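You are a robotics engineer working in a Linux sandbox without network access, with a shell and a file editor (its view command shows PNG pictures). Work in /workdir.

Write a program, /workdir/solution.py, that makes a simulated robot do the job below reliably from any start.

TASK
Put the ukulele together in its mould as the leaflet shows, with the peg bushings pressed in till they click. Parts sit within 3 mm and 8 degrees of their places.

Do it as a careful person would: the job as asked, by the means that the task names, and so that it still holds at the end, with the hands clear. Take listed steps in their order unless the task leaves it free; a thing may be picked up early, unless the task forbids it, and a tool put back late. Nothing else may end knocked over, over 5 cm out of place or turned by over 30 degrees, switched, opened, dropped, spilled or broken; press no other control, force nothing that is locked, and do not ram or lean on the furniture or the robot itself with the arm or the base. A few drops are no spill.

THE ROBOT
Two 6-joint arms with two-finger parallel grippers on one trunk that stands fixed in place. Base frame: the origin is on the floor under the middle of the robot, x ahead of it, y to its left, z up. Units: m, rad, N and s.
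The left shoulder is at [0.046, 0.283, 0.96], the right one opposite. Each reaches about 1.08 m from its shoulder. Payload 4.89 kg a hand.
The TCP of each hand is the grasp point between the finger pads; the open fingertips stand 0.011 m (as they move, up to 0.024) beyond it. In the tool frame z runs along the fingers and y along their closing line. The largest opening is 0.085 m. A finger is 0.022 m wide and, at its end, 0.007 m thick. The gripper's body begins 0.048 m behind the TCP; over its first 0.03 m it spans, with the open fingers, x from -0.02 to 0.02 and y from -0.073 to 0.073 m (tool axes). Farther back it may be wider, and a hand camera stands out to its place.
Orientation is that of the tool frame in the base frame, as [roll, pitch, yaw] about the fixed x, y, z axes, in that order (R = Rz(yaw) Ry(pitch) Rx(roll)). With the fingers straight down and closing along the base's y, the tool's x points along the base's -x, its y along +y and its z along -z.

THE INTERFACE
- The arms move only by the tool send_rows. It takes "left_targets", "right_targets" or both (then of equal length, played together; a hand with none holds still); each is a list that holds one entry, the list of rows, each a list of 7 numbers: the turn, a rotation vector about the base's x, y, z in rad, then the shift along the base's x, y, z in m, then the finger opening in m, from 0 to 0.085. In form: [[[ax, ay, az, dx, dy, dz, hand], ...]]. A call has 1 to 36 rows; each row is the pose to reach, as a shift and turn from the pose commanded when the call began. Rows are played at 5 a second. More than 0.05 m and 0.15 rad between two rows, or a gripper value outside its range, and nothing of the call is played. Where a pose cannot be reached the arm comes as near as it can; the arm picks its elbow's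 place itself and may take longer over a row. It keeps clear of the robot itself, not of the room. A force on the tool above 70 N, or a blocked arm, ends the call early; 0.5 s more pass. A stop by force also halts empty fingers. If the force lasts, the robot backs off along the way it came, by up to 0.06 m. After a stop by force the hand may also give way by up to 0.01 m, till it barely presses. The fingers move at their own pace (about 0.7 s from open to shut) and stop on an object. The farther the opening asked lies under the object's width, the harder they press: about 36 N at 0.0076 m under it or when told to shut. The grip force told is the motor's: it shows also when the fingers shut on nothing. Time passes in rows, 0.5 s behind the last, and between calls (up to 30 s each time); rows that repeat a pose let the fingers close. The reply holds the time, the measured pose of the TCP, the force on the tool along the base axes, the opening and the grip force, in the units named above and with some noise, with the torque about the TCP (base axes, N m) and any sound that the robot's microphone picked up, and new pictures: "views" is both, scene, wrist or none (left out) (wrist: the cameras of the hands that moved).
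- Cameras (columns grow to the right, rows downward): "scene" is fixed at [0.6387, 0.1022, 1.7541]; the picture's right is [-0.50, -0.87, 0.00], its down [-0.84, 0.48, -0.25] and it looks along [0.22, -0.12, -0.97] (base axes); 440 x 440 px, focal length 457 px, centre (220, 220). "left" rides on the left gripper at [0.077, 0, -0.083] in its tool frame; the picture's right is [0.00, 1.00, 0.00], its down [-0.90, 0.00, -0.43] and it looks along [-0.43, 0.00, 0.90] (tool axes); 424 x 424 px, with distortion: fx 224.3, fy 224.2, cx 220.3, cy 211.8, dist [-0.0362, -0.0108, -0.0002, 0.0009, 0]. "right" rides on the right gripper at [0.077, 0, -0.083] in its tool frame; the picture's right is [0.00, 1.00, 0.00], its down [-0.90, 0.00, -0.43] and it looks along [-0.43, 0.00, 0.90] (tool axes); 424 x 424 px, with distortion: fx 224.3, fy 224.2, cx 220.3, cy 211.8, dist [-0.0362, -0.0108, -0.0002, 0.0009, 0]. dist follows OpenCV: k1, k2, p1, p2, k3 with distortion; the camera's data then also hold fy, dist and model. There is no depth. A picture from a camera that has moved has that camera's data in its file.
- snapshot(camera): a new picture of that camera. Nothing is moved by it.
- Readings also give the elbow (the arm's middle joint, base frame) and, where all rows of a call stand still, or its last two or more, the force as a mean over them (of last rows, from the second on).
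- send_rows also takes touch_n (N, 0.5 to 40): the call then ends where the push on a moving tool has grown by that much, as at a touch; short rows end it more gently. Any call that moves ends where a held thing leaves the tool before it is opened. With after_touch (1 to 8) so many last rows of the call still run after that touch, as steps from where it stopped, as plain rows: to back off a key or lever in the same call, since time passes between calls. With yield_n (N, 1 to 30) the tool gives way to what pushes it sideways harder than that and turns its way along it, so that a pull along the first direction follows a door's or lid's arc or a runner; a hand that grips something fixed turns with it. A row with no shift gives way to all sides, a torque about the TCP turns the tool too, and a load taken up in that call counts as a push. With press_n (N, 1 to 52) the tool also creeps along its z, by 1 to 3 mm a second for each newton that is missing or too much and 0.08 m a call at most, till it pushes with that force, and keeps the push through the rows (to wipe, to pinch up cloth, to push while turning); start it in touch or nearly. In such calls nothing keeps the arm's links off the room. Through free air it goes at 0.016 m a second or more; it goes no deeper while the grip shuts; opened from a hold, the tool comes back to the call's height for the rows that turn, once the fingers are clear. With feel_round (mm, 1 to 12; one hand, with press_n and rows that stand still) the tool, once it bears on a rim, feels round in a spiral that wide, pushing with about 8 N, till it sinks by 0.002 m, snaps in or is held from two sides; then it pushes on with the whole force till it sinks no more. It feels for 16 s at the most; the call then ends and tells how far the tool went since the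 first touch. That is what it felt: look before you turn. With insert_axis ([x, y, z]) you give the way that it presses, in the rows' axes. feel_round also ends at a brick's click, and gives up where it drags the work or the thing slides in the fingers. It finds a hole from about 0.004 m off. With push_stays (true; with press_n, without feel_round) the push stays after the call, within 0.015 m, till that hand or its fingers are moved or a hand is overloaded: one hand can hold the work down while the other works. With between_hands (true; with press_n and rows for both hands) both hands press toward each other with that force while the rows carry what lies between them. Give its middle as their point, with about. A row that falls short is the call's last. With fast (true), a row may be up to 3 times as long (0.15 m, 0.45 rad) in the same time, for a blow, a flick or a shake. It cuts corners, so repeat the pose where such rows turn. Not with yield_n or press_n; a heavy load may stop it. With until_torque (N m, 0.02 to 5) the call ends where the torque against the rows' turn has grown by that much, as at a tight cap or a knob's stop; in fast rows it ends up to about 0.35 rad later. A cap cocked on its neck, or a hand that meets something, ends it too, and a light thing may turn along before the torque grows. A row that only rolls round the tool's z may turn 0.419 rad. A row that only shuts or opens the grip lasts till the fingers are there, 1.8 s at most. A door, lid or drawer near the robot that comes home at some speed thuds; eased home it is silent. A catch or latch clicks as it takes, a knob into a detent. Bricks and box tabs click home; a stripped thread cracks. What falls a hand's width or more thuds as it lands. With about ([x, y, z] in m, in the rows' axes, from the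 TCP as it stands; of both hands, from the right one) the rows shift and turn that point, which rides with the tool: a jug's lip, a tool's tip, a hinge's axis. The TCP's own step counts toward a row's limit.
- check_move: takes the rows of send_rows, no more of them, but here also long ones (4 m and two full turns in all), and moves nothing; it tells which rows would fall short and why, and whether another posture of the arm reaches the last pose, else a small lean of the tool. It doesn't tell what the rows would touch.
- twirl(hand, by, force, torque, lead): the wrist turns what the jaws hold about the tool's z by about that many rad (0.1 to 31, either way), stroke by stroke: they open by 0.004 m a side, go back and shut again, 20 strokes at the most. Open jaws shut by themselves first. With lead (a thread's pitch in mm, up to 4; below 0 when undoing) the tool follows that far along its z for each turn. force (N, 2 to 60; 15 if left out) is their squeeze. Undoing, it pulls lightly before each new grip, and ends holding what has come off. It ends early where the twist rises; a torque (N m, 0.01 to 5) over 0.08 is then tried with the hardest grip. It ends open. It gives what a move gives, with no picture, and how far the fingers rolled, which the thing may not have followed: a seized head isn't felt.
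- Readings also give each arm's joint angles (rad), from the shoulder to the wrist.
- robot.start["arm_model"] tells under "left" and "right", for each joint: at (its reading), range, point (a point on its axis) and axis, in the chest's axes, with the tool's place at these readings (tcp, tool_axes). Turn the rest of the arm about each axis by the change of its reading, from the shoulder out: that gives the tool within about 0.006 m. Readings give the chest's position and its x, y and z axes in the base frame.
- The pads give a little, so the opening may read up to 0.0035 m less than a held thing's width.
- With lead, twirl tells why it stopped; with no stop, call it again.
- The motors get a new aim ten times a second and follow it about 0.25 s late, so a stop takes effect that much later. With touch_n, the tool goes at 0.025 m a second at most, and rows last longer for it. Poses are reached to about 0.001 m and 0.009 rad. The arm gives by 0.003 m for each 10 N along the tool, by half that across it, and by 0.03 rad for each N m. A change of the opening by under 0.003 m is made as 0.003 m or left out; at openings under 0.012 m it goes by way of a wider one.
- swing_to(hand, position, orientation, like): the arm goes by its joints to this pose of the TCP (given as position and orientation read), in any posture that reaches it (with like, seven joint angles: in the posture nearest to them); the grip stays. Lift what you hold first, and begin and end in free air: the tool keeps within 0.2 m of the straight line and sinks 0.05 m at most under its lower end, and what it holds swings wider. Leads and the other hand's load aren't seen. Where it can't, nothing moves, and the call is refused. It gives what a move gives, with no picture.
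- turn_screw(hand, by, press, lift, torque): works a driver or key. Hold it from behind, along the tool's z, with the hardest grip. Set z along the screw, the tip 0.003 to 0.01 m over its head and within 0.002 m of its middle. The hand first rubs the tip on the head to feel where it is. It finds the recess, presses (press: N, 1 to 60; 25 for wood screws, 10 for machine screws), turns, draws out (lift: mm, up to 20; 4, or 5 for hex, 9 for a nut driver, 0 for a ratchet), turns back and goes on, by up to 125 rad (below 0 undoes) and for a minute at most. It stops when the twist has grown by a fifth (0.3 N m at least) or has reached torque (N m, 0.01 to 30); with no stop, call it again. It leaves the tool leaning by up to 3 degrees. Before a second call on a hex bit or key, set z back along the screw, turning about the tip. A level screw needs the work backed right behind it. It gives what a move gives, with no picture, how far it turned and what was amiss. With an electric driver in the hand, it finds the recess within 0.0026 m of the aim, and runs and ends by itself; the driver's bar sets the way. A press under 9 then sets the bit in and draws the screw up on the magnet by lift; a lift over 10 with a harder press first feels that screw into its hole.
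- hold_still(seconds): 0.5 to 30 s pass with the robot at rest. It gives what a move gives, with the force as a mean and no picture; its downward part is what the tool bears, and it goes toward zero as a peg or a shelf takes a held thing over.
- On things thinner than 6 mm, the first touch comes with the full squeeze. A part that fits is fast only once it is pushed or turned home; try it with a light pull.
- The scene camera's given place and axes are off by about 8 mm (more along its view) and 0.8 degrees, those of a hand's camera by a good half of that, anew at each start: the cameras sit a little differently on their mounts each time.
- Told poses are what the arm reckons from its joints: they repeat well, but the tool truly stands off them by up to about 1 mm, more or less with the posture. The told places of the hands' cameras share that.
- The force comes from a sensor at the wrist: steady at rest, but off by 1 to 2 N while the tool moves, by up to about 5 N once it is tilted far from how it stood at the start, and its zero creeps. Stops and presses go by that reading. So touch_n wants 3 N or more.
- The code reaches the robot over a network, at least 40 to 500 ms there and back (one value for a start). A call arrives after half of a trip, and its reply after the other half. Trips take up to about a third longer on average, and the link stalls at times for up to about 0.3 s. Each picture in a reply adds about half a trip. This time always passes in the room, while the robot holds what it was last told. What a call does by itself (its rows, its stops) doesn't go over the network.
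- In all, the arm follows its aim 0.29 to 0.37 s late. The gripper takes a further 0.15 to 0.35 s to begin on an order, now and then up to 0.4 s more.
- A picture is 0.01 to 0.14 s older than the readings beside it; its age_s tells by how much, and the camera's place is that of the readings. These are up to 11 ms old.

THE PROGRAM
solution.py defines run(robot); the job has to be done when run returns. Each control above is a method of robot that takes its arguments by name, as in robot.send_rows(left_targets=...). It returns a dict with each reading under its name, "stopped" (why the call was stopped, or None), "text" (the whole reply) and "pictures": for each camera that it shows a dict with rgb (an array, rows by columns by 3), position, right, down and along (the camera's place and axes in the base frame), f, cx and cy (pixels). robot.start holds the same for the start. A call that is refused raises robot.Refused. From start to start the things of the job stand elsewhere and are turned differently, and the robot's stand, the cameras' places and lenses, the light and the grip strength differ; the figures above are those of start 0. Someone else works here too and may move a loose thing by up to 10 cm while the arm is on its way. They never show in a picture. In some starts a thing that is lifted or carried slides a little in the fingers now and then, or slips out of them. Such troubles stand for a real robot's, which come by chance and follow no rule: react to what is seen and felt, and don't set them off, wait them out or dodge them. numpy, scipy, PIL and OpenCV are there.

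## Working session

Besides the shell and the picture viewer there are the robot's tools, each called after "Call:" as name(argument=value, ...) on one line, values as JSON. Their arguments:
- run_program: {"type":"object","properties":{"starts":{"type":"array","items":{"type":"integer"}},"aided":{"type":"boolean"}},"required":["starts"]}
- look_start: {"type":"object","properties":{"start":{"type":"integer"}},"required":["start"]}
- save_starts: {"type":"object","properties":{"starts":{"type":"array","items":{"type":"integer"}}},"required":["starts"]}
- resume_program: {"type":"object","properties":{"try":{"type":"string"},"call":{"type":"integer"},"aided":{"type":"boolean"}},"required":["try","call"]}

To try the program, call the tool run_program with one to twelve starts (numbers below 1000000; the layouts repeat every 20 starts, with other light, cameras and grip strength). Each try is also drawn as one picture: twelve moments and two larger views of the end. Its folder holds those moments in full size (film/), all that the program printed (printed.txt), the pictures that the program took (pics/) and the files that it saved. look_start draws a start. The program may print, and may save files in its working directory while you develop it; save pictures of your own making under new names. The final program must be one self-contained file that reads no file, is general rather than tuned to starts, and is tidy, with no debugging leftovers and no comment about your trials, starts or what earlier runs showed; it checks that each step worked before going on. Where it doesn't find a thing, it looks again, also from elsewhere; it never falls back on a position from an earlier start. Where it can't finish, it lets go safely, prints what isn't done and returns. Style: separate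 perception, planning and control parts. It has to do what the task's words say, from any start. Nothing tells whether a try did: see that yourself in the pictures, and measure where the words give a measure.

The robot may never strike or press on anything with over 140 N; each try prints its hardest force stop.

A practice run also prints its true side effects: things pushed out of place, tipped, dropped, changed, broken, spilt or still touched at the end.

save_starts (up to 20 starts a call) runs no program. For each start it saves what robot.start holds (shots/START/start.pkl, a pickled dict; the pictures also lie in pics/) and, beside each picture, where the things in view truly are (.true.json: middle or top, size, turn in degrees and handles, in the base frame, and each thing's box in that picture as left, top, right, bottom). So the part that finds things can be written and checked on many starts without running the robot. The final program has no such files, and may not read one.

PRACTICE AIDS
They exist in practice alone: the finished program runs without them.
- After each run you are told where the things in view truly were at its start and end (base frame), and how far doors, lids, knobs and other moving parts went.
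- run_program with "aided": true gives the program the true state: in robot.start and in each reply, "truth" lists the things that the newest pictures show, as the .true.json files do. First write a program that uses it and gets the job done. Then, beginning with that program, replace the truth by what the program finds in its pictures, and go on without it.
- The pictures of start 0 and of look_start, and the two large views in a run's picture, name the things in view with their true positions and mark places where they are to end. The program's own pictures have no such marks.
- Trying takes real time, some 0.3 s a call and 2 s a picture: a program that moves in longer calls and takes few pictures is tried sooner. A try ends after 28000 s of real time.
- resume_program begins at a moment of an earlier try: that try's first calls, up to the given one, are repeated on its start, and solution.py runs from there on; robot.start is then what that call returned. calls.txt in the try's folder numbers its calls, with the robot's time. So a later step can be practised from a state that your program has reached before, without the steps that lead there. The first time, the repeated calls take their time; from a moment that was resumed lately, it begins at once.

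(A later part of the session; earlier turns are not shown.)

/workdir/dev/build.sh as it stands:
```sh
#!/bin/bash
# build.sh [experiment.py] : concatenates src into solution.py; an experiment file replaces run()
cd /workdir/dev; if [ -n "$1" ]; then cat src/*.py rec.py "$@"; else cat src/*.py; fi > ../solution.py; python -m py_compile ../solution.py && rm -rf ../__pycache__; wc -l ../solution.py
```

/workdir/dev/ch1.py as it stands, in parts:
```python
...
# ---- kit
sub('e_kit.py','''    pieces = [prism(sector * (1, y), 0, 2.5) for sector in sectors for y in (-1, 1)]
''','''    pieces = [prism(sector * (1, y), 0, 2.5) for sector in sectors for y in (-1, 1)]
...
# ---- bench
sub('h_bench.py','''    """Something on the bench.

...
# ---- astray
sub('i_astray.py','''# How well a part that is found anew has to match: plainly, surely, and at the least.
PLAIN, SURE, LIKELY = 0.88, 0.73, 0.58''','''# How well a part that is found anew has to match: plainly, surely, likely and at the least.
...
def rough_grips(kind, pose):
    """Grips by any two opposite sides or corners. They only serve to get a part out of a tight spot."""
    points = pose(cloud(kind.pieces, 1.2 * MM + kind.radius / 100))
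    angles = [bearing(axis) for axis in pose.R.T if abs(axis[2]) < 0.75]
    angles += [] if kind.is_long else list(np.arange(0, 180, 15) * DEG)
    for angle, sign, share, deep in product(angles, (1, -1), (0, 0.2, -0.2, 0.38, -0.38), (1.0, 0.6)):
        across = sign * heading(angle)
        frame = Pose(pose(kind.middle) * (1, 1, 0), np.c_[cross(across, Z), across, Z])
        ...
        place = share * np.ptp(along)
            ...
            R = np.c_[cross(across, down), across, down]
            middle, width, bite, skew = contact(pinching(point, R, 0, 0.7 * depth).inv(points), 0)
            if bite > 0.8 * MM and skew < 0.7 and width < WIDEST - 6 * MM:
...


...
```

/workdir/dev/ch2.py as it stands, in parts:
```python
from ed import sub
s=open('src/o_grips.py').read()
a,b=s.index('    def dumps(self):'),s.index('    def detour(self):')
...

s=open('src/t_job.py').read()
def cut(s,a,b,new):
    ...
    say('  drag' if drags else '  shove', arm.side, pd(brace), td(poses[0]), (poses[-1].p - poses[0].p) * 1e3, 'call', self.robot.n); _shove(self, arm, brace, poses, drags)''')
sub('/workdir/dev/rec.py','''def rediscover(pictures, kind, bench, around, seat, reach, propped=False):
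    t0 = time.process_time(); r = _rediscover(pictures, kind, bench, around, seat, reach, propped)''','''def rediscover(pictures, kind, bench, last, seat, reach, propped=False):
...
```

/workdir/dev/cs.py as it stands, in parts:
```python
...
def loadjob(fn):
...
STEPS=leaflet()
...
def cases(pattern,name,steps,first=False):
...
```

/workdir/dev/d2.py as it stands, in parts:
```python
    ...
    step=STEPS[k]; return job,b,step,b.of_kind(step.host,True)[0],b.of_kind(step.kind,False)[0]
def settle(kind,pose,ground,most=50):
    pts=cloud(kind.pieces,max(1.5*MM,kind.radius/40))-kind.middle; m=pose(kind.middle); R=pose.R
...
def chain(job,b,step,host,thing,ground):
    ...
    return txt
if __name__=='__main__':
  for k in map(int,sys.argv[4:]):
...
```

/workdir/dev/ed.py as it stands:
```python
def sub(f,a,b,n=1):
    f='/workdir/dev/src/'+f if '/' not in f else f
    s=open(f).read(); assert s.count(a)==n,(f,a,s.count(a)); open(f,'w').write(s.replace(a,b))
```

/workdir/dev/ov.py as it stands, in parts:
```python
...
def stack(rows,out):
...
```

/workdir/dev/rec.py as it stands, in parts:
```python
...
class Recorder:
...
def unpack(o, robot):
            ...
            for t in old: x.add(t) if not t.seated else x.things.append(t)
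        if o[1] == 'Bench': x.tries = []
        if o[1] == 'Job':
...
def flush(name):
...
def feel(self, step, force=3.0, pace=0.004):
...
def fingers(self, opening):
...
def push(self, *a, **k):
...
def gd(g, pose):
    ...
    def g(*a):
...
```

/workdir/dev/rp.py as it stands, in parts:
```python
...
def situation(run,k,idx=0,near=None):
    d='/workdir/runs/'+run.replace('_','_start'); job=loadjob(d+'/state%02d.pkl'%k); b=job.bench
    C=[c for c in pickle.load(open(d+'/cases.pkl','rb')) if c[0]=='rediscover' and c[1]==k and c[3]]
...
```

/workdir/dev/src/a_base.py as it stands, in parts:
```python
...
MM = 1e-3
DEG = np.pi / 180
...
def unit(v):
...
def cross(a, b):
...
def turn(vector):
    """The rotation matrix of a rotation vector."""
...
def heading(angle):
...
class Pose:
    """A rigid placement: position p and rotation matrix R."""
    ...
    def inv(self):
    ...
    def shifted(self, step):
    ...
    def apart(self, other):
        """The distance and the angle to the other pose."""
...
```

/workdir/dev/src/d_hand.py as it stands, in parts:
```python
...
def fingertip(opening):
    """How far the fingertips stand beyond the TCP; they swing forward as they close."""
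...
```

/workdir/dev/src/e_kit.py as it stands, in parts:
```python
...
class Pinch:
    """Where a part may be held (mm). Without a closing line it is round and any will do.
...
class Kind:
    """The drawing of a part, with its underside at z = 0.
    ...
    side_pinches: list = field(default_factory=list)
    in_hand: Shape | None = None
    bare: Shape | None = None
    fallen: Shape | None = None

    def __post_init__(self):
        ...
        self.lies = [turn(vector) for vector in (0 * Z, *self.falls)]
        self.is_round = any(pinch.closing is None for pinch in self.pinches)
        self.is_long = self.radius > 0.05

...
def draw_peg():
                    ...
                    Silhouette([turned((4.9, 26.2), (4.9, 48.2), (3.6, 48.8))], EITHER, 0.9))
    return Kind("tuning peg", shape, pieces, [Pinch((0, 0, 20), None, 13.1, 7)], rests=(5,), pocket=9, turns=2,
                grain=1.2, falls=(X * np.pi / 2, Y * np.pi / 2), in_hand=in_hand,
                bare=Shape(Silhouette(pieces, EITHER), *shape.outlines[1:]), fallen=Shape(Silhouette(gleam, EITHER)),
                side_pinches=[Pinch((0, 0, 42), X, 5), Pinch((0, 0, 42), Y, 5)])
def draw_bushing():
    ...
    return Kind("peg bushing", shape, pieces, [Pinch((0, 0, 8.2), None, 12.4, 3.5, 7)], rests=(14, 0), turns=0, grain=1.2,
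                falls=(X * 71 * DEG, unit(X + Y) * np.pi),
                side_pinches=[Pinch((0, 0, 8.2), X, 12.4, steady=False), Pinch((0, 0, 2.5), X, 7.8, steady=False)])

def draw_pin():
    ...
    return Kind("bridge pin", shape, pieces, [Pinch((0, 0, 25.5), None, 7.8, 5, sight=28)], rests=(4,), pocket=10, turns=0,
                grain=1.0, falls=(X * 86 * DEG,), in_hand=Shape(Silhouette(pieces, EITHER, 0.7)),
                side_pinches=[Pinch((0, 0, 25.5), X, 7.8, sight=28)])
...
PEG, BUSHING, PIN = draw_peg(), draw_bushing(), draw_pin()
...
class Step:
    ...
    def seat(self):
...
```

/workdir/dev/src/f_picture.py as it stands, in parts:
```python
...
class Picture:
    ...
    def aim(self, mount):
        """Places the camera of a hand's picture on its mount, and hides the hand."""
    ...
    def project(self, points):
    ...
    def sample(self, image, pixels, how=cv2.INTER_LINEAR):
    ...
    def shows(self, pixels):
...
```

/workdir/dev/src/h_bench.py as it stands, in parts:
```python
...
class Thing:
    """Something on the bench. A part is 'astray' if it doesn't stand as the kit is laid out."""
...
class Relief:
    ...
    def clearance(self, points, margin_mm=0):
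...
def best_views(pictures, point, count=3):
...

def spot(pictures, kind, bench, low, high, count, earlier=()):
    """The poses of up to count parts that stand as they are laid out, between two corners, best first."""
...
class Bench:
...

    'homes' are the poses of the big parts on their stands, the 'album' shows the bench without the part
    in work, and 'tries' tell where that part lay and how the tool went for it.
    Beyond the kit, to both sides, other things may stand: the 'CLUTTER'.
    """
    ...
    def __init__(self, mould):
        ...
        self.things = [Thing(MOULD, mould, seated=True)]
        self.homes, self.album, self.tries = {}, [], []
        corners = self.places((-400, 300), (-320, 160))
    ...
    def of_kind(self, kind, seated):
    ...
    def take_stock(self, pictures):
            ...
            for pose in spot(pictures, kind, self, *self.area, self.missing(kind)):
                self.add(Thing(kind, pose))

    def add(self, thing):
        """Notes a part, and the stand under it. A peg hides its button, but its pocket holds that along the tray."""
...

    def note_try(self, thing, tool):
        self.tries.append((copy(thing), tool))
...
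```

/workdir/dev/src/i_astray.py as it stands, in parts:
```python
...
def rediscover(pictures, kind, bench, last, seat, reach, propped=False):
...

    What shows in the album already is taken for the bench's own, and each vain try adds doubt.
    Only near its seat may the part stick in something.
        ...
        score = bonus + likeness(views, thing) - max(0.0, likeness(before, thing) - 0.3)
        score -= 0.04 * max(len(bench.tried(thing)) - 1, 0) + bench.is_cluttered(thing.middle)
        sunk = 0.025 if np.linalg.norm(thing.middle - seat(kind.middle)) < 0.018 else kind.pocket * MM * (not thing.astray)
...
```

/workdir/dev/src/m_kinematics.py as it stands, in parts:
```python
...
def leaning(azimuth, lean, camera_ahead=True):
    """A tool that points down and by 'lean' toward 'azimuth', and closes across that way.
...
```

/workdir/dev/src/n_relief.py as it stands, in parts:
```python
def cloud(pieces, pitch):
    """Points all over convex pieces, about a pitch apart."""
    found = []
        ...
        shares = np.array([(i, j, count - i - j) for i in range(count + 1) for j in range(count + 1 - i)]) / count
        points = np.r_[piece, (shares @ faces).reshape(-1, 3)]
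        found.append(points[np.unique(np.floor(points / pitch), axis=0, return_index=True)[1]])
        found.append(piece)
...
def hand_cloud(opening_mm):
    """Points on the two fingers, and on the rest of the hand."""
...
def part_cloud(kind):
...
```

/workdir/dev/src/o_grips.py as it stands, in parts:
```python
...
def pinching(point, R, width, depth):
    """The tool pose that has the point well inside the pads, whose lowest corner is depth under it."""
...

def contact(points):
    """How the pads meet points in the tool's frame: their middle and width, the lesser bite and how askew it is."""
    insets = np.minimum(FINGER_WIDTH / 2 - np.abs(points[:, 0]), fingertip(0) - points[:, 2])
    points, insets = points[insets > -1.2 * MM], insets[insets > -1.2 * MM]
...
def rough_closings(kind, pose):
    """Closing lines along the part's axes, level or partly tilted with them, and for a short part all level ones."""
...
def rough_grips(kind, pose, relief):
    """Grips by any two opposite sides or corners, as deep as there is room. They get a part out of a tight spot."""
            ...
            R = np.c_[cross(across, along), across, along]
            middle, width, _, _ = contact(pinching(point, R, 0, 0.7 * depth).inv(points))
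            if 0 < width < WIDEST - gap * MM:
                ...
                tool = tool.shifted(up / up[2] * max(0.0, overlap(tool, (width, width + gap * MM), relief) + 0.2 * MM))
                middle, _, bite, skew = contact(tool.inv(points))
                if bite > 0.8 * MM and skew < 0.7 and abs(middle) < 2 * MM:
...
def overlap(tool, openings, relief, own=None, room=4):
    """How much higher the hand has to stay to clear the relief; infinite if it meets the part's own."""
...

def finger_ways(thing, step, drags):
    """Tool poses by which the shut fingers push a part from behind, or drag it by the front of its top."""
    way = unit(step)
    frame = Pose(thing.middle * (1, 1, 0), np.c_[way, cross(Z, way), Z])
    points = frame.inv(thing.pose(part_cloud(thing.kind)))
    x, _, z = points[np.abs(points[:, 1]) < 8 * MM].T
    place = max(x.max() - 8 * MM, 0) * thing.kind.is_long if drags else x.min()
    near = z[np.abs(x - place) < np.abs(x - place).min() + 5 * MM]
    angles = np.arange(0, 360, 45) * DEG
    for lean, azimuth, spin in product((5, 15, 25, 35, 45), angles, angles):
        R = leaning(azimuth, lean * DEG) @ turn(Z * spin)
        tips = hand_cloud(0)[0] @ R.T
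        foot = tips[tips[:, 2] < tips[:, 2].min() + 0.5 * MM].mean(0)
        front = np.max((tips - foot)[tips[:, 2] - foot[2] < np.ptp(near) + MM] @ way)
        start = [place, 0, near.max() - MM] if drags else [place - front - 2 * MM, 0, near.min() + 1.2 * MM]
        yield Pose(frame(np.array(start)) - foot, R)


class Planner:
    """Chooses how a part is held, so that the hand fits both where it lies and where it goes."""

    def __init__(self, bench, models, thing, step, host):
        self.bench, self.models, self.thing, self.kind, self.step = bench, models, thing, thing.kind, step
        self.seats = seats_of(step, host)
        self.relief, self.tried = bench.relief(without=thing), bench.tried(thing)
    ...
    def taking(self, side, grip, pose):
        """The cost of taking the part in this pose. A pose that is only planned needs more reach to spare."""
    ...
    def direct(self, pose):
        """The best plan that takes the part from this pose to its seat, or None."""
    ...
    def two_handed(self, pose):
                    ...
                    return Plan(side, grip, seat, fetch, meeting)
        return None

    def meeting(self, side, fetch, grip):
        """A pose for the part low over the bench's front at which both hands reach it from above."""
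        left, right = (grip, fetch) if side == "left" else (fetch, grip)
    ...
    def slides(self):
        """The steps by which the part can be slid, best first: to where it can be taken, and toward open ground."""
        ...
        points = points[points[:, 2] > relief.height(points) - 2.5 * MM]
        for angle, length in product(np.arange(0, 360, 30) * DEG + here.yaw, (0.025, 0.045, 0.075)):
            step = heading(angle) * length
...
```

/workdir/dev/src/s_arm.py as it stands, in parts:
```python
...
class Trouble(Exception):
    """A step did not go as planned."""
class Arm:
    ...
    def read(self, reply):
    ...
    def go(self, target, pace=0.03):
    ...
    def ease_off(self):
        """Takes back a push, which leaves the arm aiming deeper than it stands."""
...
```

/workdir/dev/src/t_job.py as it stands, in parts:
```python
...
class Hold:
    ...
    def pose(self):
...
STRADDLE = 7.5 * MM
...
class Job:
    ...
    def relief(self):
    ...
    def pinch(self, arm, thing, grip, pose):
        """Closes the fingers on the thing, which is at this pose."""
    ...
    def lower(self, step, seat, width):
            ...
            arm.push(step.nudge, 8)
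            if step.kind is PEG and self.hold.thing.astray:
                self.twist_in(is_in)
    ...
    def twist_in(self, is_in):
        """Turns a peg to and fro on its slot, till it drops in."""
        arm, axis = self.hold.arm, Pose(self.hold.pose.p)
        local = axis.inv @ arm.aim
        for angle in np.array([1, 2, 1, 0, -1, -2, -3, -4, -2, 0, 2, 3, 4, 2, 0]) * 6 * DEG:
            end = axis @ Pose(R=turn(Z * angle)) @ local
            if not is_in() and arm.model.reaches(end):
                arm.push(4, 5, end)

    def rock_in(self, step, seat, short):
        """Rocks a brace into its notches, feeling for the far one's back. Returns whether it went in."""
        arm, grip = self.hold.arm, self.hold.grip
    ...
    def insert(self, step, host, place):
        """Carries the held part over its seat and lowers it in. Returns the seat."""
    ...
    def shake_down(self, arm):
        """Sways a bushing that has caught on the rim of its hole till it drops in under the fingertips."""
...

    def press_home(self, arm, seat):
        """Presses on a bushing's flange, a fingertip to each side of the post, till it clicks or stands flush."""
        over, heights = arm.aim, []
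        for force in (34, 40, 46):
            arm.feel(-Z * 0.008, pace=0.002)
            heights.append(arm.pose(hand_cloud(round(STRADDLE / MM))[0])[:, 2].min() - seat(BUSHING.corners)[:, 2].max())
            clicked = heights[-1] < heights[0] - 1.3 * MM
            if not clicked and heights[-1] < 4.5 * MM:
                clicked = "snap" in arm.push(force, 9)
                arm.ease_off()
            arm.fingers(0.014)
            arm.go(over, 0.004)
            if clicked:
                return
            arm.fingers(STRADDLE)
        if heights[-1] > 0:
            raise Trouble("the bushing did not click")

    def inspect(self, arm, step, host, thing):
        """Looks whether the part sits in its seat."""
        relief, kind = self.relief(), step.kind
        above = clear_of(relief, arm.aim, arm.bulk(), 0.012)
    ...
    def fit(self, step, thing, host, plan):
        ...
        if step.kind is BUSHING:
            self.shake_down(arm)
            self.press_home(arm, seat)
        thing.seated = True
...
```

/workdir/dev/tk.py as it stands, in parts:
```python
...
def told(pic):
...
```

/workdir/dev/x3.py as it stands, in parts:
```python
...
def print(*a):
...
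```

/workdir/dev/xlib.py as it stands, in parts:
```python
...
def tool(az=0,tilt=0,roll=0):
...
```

```bash
cd /workdir/dev; cp -r src old/src_045; cat ed.py; cat > /tmp/e.py <<'E'
import sys; sys.path.insert(0,'/workdir/dev')
from ed import sub
# peg flats
sub('e_kit.py',"""    in_hand: Shape | None = None
    bare:""","""    is_round: bool = False
    is_shiny: bool = False
    in_hand: Shape | None = None
    bare:""")
sub('e_kit.py',"""        self.is_round = any(pinch.closing is None for pinch in self.pinches)
""","")
sub('e_kit.py',"""    return Kind("tuning peg", shape, pieces, [Pinch((0, 0, 20), None, 13.1, 7)], rests=(5,), pocket=9, turns=2,
                grain=1.2, falls=(X * np.pi / 2, Y * np.pi / 2), in_hand=in_hand,
""","""    flats = [Pinch((0, 0, 20), heading(angle), 12.7, 7) for angle in np.arange(15, 180, 30) * DEG]
    return Kind("tuning peg", shape, pieces, flats, rests=(5,), pocket=9, turns=2, grain=1.2,
                falls=(X * np.pi / 2, Y * np.pi / 2), is_round=True, is_shiny=True, in_hand=in_hand,
""")
sub('e_kit.py',"""                falls=(X * 71 * DEG, unit(X + Y) * np.pi),
""","""                falls=(X * 71 * DEG, unit(X + Y) * np.pi), is_round=True, is_shiny=True,
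""")
sub('e_kit.py',"""grain=1.0, falls=(X * 86 * DEG,), in_hand""","""grain=1.0, falls=(X * 86 * DEG,), is_round=True, in_hand""")
sub('t_job.py',"if step.kind is PEG and self.hold.thing.astray:","if step.kind is PEG:")
sub('t_job.py','''till it drops in."""
        arm, axis''','''till it sinks in."""
        arm, axis''')
sub('t_job.py',"""np.array([1, 2, 1, 0, -1, -2, -3, -4, -2, 0, 2, 3, 4, 2, 0]) * 6 * DEG:""","""np.array([1, 2, 0, -1, -2, -3, -4, -2, 0, 2, 3, 4, 2, 0]) * 7.5 * DEG:""")
sub('t_job.py',"""                arm.push(4, 5, end)
""","""                arm.push(4, 5, end)
                if self.hold.pose.p[2] < axis.p[2] - 0.6 * MM:
                    arm.push(8, 8)
""")
# bite
sub('o_grips.py','def contact(points):','def contact(points, opening):')
sub('o_grips.py','fingertip(0) - points[:, 2])','fingertip(opening) - points[:, 2])')
sub('o_grips.py','0.7 * depth).inv(points))','0.7 * depth).inv(points), 0)')
sub('o_grips.py','contact(tool.inv(points))','contact(tool.inv(points), width)')
# drags
s=open('/workdir/dev/src/o_grips.py').read()
a=s.index('def finger_ways'); b=s.index('class Planner')
s=s[:a]+'''def finger_ways(thing, step, drags):
    """Tool poses by which the shut fingers push a part from behind, or drag it by the middle or the front of its top."""
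    way = unit(step)
    frame = Pose(thing.middle * (1, 1, 0), np.c_[way, cross(Z, way), Z])
    points = frame.inv(thing.pose(part_cloud(thing.kind)))
    if drags:
        fore = points[points[:, 0] > points[:, 0].max() - min(thing.kind.radius / 3, 0.016)]
        places = [np.zeros(2)] * (not thing.kind.is_long) + [(fore.min(0) + fore.max(0))[:2] / 2]
    else:
        places = [np.array([points[np.abs(points[:, 1]) < 8 * MM, 0].min(), 0])]
    angles = np.arange(0, 360, 45) * DEG
    for place in places:
        distances = np.linalg.norm(points[:, :2] - place, axis=1)
        near = points[distances < distances.min() + 5 * MM, 2]
        for lean, azimuth, spin in product((5, 15, 25, 35, 45), angles, angles):
            R = leaning(azimuth, lean * DEG) @ turn(Z * spin)
            tips = hand_cloud(0)[0] @ R.T
            foot = tips[tips[:, 2] < tips[:, 2].min() + 0.5 * MM].mean(0)
            front = np.max((tips - foot)[tips[:, 2] - foot[2] < np.ptp(near) + MM] @ way)
            start = np.r_[place, near.max() - MM] if drags else np.r_[place - (front + 2 * MM, 0), near.min() + 1.2 * MM]
            yield Pose(frame(start) - foot, R)


'''+s[b:]
open('/workdir/dev/src/o_grips.py','w').write(s)
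# shade
sub('h_bench.py','''def spot(pictures''','''def shade(pictures, kind, pose, sunk):
    """How light a part shows inside its outline and above a height (mm), as a log; NaN if that can't be told."""
    points = np.concatenate([piece.mean(0) + 0.55 * (piece - piece.mean(0)) for piece in kind.pieces])
    points = pose(np.maximum(points, (-1, -1, (sunk + 2) * MM * bool(sunk))))
    found = []
    for picture in pictures:
        pixels = picture.project(points)
        found += list(picture.sample(picture.log, pixels)[picture.shows(pixels)].mean(1))
    return np.median(found) if len(found) > 3 and not kind.is_shiny else np.nan


def spot(pictures''')
sub('h_bench.py',"""    'homes' are the poses of the big parts on their stands, the 'album' shows the bench without the part
    in work, and 'tries' tell where that part lay and how the tool went for it.
""","""    'homes' are the poses of the big parts on their stands and 'shades' how light each kind showed at first.
    The 'album' shows the bench without the part in work; 'tries' tell where that part lay and how the tool went for it.
""")
sub('h_bench.py',"self.homes, self.album, self.tries = {}, [], []","self.homes, self.shades, self.album, self.tries = {}, {}, [], []")
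sub('h_bench.py',"""                self.add(Thing(kind, pose))
""","""                self.add(Thing(kind, pose))
                self.shades[kind] = shade(best_views(pictures, pose(kind.middle)), kind, pose, kind.pocket)
""")
sub('h_bench.py',"""    def note_try(""",'''    def discolouring(self, pictures, kind, pose, sunk=0.0):
        """How much lighter or darker than at first a part would be if it were in this pose."""
        return np.nan_to_num(abs(shade(pictures, kind, pose, sunk) - self.shades.get(kind, np.nan)))

    def note_try(''')
sub('i_astray.py',"""        score -= 0.04 * max(len""","""        score -= max(0.0, bench.discolouring(views, kind, thing.pose, kind.pocket * (not thing.astray)) - 0.45)
        score -= 0.04 * max(len""")
sub('i_astray.py',"""is taken for the bench's own, and each vain try adds doubt.""","""is taken for the bench's own; a wrong shade and each vain try add doubt.""")
sub('t_job.py',"""            return None
        return pose

    # ---- taking""","""            return None
        return None if kind in BARS and self.bench.discolouring([picture], kind, pose, step.sunk) > 0.6 else pose

    # ---- taking""")
# bushing
s=open('/workdir/dev/src/t_job.py').read()
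a=s.index('    def press_home'); b=s.index('    def inspect')
s=s[:a]+'''    def press_home(self, arm, seat):
        """Presses on a bushing's flange, a fingertip to each side of the post, till it clicks or sinks flush."""
        def height():
            return arm.pose(hand_cloud(round(STRADDLE / MM))[0])[:, 2].min() - seat(BUSHING.corners)[:, 2].max()

        arm.go(arm.aim.shifted(Z * (3.4 * MM - height())))
        over, proud = arm.aim, -np.inf
        for force in (34, 40, 46, 46):
            self.shake_down(arm)
            arm.feel(-Z * 0.008, pace=0.002)
            clicked, proud = height() < min(proud - 1.3 * MM, 0.5 * MM), max(proud, height())
            if not clicked:
                clicked = "snap" in arm.push(force, 9)
                arm.ease_off()
            arm.fingers(0.014)
            arm.go(over, 0.004)
            if clicked:
                return
        raise Trouble("the bushing did not click")

'''+s[b:]
s=s.replace("""            self.shake_down(arm)
            self.press_home(arm, seat)""","""            self.press_home(arm, seat)""")
open('/workdir/dev/src/t_job.py','w').write(s)
sub('/workdir/dev/rec.py',"        if o[1] == 'Bench': x.tries = []","        if o[1] == 'Bench': x.tries = []; x.__dict__.setdefault('shades', {})")
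E
python3 /tmp/e.py; grep -h "fingers 7.5" /workdir/runs/04[245]*/trace.txt | awk '{print $3}' | sed 's/\(\..\).*/\1/' | sort -n | uniq -c | tr '\n' ';'
```

```text
def sub(f,a,b,n=1):
    f='/workdir/dev/src/'+f if '/' not in f else f
    s=open(f).read(); assert s.count(a)==n,(f,a,s.count(a)); open(f,'w').write(s.replace(a,b))
      1 6.3;      1 6.4;      2 6.5;      3 6.7;     22 6.8;      8 7.1;     19 7.2;     17 7.3;      3 7.5;     16 7.6;      6 7.7;     12 7.9;     12 8.0;      7 8.1;      2 8.3;      6 8.4;      1 11.2;      1 11.5;      3 12.0;      1 12.1;     30 12.3;      4 12.4;     15 12.5;      1 12.8;      1 13.2;
```

```bash
cd /workdir/dev; cat > /tmp/e.py <<'E'
import sys; sys.path.insert(0,'/workdir/dev')
from ed import sub
sub('t_job.py',"""            clicked, proud = height() < min(proud - 1.3 * MM, 0.5 * MM), max(proud, height())
""","""            level = height()
            clicked, proud = level < min(proud - 1.3 * MM, 0.5 * MM), max(proud, level)
""")
sub('t_job.py',"""        raise Trouble("the bushing did not click")""","""        if level > 0:
            raise Trouble("the bushing did not click")""")
E
python3 /tmp/e.py; cat > /tmp/a.py <<'E'
exec(open('/workdir/dev/rp.py').read())
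import re
_d=open('/workdir/dev/d2.py').read(); exec(_d[_d.index('def settle'):_d.index('if __name__')])
for run,k,near in (('045_213',6,(858,77.5)),('045_213',6,(845,50)),('045_214',15,(732,-92)),('045_214',15,(736,-156)),('045_214',15,(730,-145))):
    job,b,step,host,thing=situation(run,k,0,near)
    print(chain(job,b,step,host,thing,b.relief(without=thing)),flush=True)
for run in ('045_211','045_213'):
  for k in (3,4,5,6):
    job=loadjob('/workdir/runs/'+run.replace('_','_start')+'/state%02d.pkl'%k); b=job.bench; thing=b.of_kind(PEG,False)[0]; t=time.time()
    p=Planner(b,job.models,thing,STEPS[k],b.mould).direct(thing.pose); print(p.side,gd(p.grip,thing.pose),gd(p.grip,p.goal),'%.1f'%(time.time()-t))
E
python3 /tmp/a.py
```

```text
tuning peg [858.3  77.5 746.5] yaw22.8 up[0. 1. 0.] | drag [-29.  69.] 7+4s | l B 5.0 w5 lean21 az-48 up[0. 1. 0.] 0s | DIRECT 0s
tuning peg [845.7  50.1 751.8] yaw-108.3 up[ 0.    0.91 -0.43] | l A -2.0 w16 lean3 az162 up[0. 1. 0.] 5s | DIRECT 0s
saddle [732.1 -92.3 741.5] yaw-223.8 up[-1.  0.  0.] | l B 9.0 w48 lean3 az-15 up[-1.  0.  0.] 6s | r A -5.0 w49 lean45 az0 up[0. 0. 1.] 0s | DIRECT 0s
saddle [ 736.3 -156.6  741. ] yaw-46.2 up[-1.  0.  0.] | NONE 11s
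saddle [ 729.8 -144.5  741.1] yaw-220.9 up[-1.  0. -0.] | l B 9.0 w49 lean3 az-15 up[-1.  0.  0.] 6s | r A -5.0 w49 lean45 az0 up[0. 0. 1.] 0s | DIRECT 0s
left A [0 0] w12 lean26 az-75 A [0 0] w12 lean26 az-75 0.2
left A [0 0] w12 lean26 az-45 A [0 0] w12 lean26 az-45 0.1
left A [0 0] w12 lean26 az-75 A [0 0] w12 lean26 az-75 0.3
left A [0 0] w12 lean26 az-75 A [0 0] w12 lean26 az-75 0.3
left A [0 0] w12 lean26 az-75 A [0 0] w12 lean26 az-75 0.3
left A [0 0] w12 lean30 az-45 A [0 0] w12 lean30 az-45 0.3
left A [0 0] w12 lean18 az-45 A [0 0] w12 lean18 az-45 0.4
left A [0 0] w12 lean22 az-75 A [0 0] w12 lean22 az-75 0.3
```

```bash
cd /workdir/dev; cat > /tmp/a.py <<'E'
exec(open('/workdir/dev/rp.py').read())
import collections
for run,k,near in (('045_214',15,(732,-92)),('045_214',15,(736,-156))):
    job,b,step,host,thing=situation(run,k,0,near); P=Planner(b,job.models,thing,step,host.pose)
    G=list(rough_grips(thing.kind,thing.pose,P.relief))
    print(len(G),collections.Counter((round(g.pinch.width),tuple(P.taking(s,g,thing.pose)<np.inf for s in job.models)) for g in G))
    print([(gd(g,thing.pose),round(g.cost,1)) for g in sorted(G,key=lambda g:g.cost)[:8]])
    print(np.array(P.slides())*1e3)
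r=b.relief()
xs,ys=np.arange(.66,.82,.001),np.arange(-.05,-.25,-.001)
Pt=np.stack(np.meshgrid(ys,xs[::-1]),-1)[...,::-1]
h=(r.height(Pt)-b.floor)/MM
cv2.imwrite('/workdir/v/a.png',cv2.resize(cv2.applyColorMap(np.uint8(np.clip(h*12,0,255)),cv2.COLORMAP_TURBO),None,fx=3,fy=3,interpolation=0))
E
python3 /tmp/a.py
```

```text
9 Counter({(51, (False, np.True_)): 5, (49, (np.True_, np.True_)): 2, (11, (np.True_, np.True_)): 1, (12, (np.True_, np.True_)): 1})
[('A -10.0 w50 lean39 az150', np.float64(5.0)), ('B 10.0 w50 lean33 az150', np.float64(5.3)), ('A -10.0 w50 lean33 az150', np.float64(6.4)), ('A -10.0 w50 lean45 az-30', np.float64(6.6)), ('B 10.0 w50 lean27 az150', np.float64(6.7)), ('B 9.0 w48 lean3 az-15', np.float64(7.3)), ('A -9.0 w48 lean3 az-15', np.float64(7.3)), ('A -9.0 w11 lean3 az-135', np.float64(10.2))]
[[  4.3  -44.79   0.  ]
 [  7.16 -74.66   0.  ]
 [  2.39 -24.89   0.  ]]
0 Counter()
[]
[]
```

View /workdir/v/a.png

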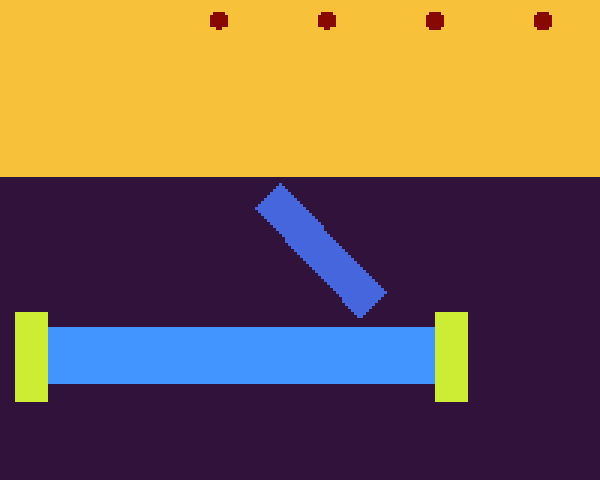

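```bash
cd /workdir/dev; cat > /tmp/a.py <<'E'
exec(open('/workdir/dev/rp.py').read())
job,b,step,host,thing=situation('045_214',15,0,(736,-156)); P=Planner(b,job.models,thing,step,host.pose)
kind,pose,relief=thing.kind,thing.pose,P.relief
print(pose(kind.corners)[:,2].min()-b.floor, b.floor)
points, gap = pose(cloud(kind.pieces, 1.2 * MM + kind.radius / 100)), 5
for across, share in product(rough_closings(kind, pose)[:2], (0, 0.2, -0.2)):
        up = unit(Z - across * across[2])
        frame = Pose(pose(kind.middle), np.c_[cross(across, up), across, up])
        along, _, heights = frame.inv(points).T
        place = share * np.ptp(along)
        heights = heights[np.abs(along - place) < 5 * MM]
        depth = np.clip(np.ptp(heights) - 0.7 * MM, MM, 0.02)
        point = frame(np.array([place, 0, heights.max() - 0.3 * depth]))
        for lean in np.array([-15,-3,3,15]) * DEG:
            along = turn(across * lean) @ -up
            R = np.c_[cross(across, along), across, along]
            middle, width, _, _ = contact(pinching(point, R, 0, 0.7 * depth).inv(points),0)
            tool = pinching(point + across * middle, R, width, 0.7 * depth)
            o=overlap(tool, (width, width + gap * MM), relief)
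            tool = tool.shifted(up / up[2] * max(0.0, o + 0.2 * MM))
            print(across,share,round(lean/DEG),'w %.1f o %.1f'%(width*1e3,o*1e3),np.array(contact(tool.inv(points),width))*(1e3,1e3,1e3,1))
E
python3 /tmp/a.py
```

```text
-0.0004490745126157769 0.7399622743976889
[0.72 0.69 0.  ] 0 -15 w 49.6 o 13.3 [0. 0. 0. 0.]
[0.72 0.69 0.  ] 0 -3 w 49.6 o 13.9 [0. 0. 0. 0.]
[0.72 0.69 0.  ] 0 3 w 49.6 o 14.1 [0. 0. 0. 0.]
[0.72 0.69 0.  ] 0 15 w 49.6 o 14.1 [0. 0. 0. 0.]
[0.72 0.69 0.  ] 0.2 -15 w 49.6 o 14.1 [0. 0. 0. 0.]
[0.72 0.69 0.  ] 0.2 -3 w 49.6 o 14.1 [0. 0. 0. 0.]
[0.72 0.69 0.  ] 0.2 3 w 49.6 o 14.1 [0. 0. 0. 0.]
[0.72 0.69 0.  ] 0.2 15 w 49.6 o 14.1 [0. 0. 0. 0.]
[0.72 0.69 0.  ] -0.2 -15 w 49.6 o 12.7 [0. 0. 0. 0.]
[0.72 0.69 0.  ] -0.2 -3 w 49.6 o 13.8 [0. 0. 0. 0.]
[0.72 0.69 0.  ] -0.2 3 w 49.6 o 13.1 [0. 0. 0. 0.]
[0.72 0.69 0.  ] -0.2 15 w 49.6 o 13.1 [0. 0. 0. 0.]
[ 0.69 -0.72  0.  ] 0 -15 w 11.3 o 0.1 [-0.   11.3  -0.08  0.3 ]
[ 0.69 -0.72  0.  ] 0 -3 w 11.3 o 2.9 [ 0.63 10.04 -0.9   0.05]
[ 0.69 -0.72  0.  ] 0 3 w 11.3 o 13.0 [0. 0. 0. 0.]
[ 0.69 -0.72  0.  ] 0 15 w 11.3 o 8.4 [0. 0. 0. 0.]
[ 0.69 -0.72  0.  ] 0.2 -15 w 11.3 o 0.6 [-0.   11.3  -0.14  0.24]
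[ 0.69 -0.72  0.  ] 0.2 -3 w 11.3 o 3.4 [0. 0. 0. 0.]
[ 0.69 -0.72  0.  ] 0.2 3 w 11.3 o 0.1 [ 0.   11.3   0.38  0.21]
[ 0.69 -0.72  0.  ] 0.2 15 w 11.3 o 0.1 [ 0.   11.3   0.12  0.22]
[ 0.69 -0.72  0.  ] -0.2 -15 w 11.3 o 0.1 [-0.   11.3   0.21  0.19]
[ 0.69 -0.72  0.  ] -0.2 -3 w 11.3 o 0.1 [ 0.   11.3   0.45  0.22]
[ 0.69 -0.72  0.  ] -0.2 3 w 11.3 o 13.5 [0. 0. 0. 0.]
[ 0.69 -0.72  0.  ] -0.2 15 w 11.3 o 11.4 [0. 0. 0. 0.]
```

```bash
cd /workdir/dev; cat > /tmp/e.py <<'E'
import sys; sys.path.insert(0,'/workdir/dev')
from ed import sub
sub('n_relief.py','''about a pitch apart."""''','''about a pitch apart, and on their very edges."""''')
sub('n_relief.py',"""        points = np.r_[piece, (shares @ faces).reshape(-1, 3)]
""","""        points = (shares @ faces).reshape(-1, 3)
        points = points[np.argsort(-np.sum(np.abs(points - piece.mean(0)) / np.ptp(piece, axis=0), axis=1))]
""")
E
python3 /tmp/e.py; cat > /tmp/a.py <<'E'
exec(open('/workdir/dev/rp.py').read())
import re
_d=open('/workdir/dev/d2.py').read(); exec(_d[_d.index('def settle'):_d.index('if __name__')])
for run,k,near in (('045_213',6,(858,77.5)),('045_213',6,(845,50)),('045_214',15,(732,-92)),('045_214',15,(736,-156)),('045_214',15,(730,-145))):
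    job,b,step,host,thing=situation(run,k,0,near)
    print(chain(job,b,step,host,thing,b.relief(without=thing)),flush=True)
job,b,step,host,thing=situation('045_214',15,0,(736,-156));P=Planner(b,job.models,thing,step,host.pose)
kind, here, relief = P.kind, thing.pose, P.relief
points = here(part_cloud(kind)); points = points[points[:, 2] > relief.height(points) - 2.5 * MM]
for angle in np.arange(0, 360, 30) * DEG + here.yaw:
    step = heading(angle) * .025
    front = points[P.own.height(points + unit(step) * 6 * MM) < b.floor + 0.5 * MM]
    print(step*1e3,len(front), relief.clearance(front + np.linspace(0, step, 16)[:, None])*1e3)
E
python3 /tmp/a.py
```

```text
tuning peg [858.3  77.5 746.5] yaw22.8 up[0. 1. 0.] | drag [-29.  69.] 11+7s | l B 8.0 w5 lean21 az-48 up[0. 1. 0.] 1s | DIRECT 0s
tuning peg [845.7  50.1 751.8] yaw-108.3 up[ 0.    0.91 -0.43] | l A -2.0 w16 lean3 az162 up[0. 1. 0.] 7s | DIRECT 0s
saddle [732.1 -92.3 741.5] yaw-223.8 up[-1.  0.  0.] | l B 9.0 w11 lean3 az46 up[-1.  0.  0.] 6s | r A -5.0 w49 lean45 az0 up[0. 0. 1.] 0s | DIRECT 0s
saddle [ 736.3 -156.6  741. ] yaw-46.2 up[-1.  0.  0.] | l B 9.0 w11 lean3 az-136 up[-1.  0.  0.] 6s | r A -5.0 w49 lean45 az0 up[0. 0. 1.] 0s | DIRECT 0s
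saddle [ 729.8 -144.5  741.1] yaw-220.9 up[-1.  0. -0.] | l B 9.0 w11 lean3 az49 up[-1.  0.  0.] 5s | r A -5.0 w49 lean45 az0 up[0. 0. 1.] 0s | DIRECT 0s
[ 19.62 -15.5    0.  ] 168 -14.437202069795706
[24.74 -3.62  0.  ] 174 -14.437525890635072
[23.23  9.24  0.  ] 132 -14.437849711474438
[15.5  19.62  0.  ] 90 -14.438173532313803
[ 3.62 24.74  0.  ] 134 -14.424976196983796
[-9.24 23.23  0.  ] 174 -4.449088017758895
[-19.62  15.5    0.  ] 168 -4.449088017758895
[-24.74   3.62   0.  ] 152 -4.449088017758895
[-23.23  -9.24   0.  ] 96 -4.449088017758895
[-15.5  -19.62   0.  ] 92 -12.439536155847808
[ -3.62 -24.74   0.  ] 142 -12.446446431784942
[  9.24 -23.23   0.  ] 170 -14.428605457939225
```

```bash
cd /workdir/dev; cat > /tmp/e.py <<'E'
import sys; sys.path.insert(0,'/workdir/dev')
from ed import sub
sub('o_grips.py',"product(np.arange(0, 360, 30) * DEG + here.yaw, (0.025","product(np.arange(0, 360, 15) * DEG + self.bench.mould.yaw, (0.025")
E
python3 /tmp/e.py; sed -i '1s/.*/STATE = None; FIRST = 0; LAST = 20; DROPS = 0.2; LIMIT = 3000/; 2s/.*/PATIENCE = 7; ROUNDS = 18/' x3.py; ./build.sh x3.py; python3 -c "import ast;ast.parse(open('/workdir/solution.py').read())"; python3 -m pyflakes /workdir/solution.py 2>/dev/null | head; cat > /tmp/a.py <<'E'
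exec(open('/workdir/dev/cs.py').read())
import time
# nominal plans for all steps from a fresh state
job=loadjob('/workdir/runs/045_start215/state02.pkl'); b=job.bench
for k,step in list(enumerate(STEPS))[2:]:
    host=b.of_kind(step.host,True)[0]; thing=b.of_kind(step.kind,False)[0]; t=time.time()
    p=Planner(b,job.models,thing,step,host.pose).direct(thing.pose); print(k,p.side,gd(p.grip,thing.pose),gd(p.grip,p.goal),'%.1f'%(time.time()-t))
    thing.pose,thing.seated=p.goal,True
for tag,a,r in cases('045_start216','measure_seated',[14,15]):
    if r is not None: print(tag,shade([a[0]],a[1].kind,r,a[1].sunk))
E
python3 /tmp/a.py
```

```text
3202 ../solution.py
2 left A [34. 24.] w67 lean42 az-26 A [34. 24.] w67 lean42 az-26 0.8
3 left A [0 0] w12 lean26 az-45 A [0 0] w12 lean26 az-45 0.4
4 left A [0 0] w12 lean26 az-75 A [0 0] w12 lean26 az-75 0.1
5 left A [0 0] w12 lean22 az-75 A [0 0] w12 lean22 az-75 0.1
6 left A [0 0] w12 lean22 az-75 A [0 0] w12 lean22 az-75 0.1
7 left A [-115    0] w39 lean38 az-90 A [-115    0] w39 lean38 az-90 0.1
8 left A [0 0] w12 lean26 az-75 A [0 0] w12 lean26 az-30 0.5
9 left A [0 0] w12 lean26 az-60 A [0 0] w12 lean26 az-30 0.3
10 left A [0 0] w12 lean26 az-60 A [0 0] w12 lean26 az-30 0.2
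11 left A [0 0] w12 lean26 az-60 A [0 0] w12 lean26 az-30 0.2
12 left A [0 0] w41 lean42 az-90 A [0 0] w41 lean42 az-90 0.8
13 right A [0 0] w24 lean26 az89 A [0 0] w24 lean26 az0 0.7
14 left B [0 0] w4 lean14 az-90 B [0 0] w4 lean14 az0 0.4
15 right A [0 0] w3 lean26 az-90 A [0 0] w3 lean26 az0 0.2
16 right A [0 0] w7 lean14 az-15 A [0 0] w7 lean14 az-15 1.0
17 right A [0 0] w7 lean10 az0 A [0 0] w7 lean10 az-15 0.5
18 right A [0 0] w7 lean10 az-15 A [0 0] w7 lean10 az-30 0.6
19 right A [0 0] w7 lean6 az-15 A [0 0] w7 lean6 az-30 0.4
216:14 5.391789
216:15 4.155834
216:15 4.0711145
216:15 3.8971922
```

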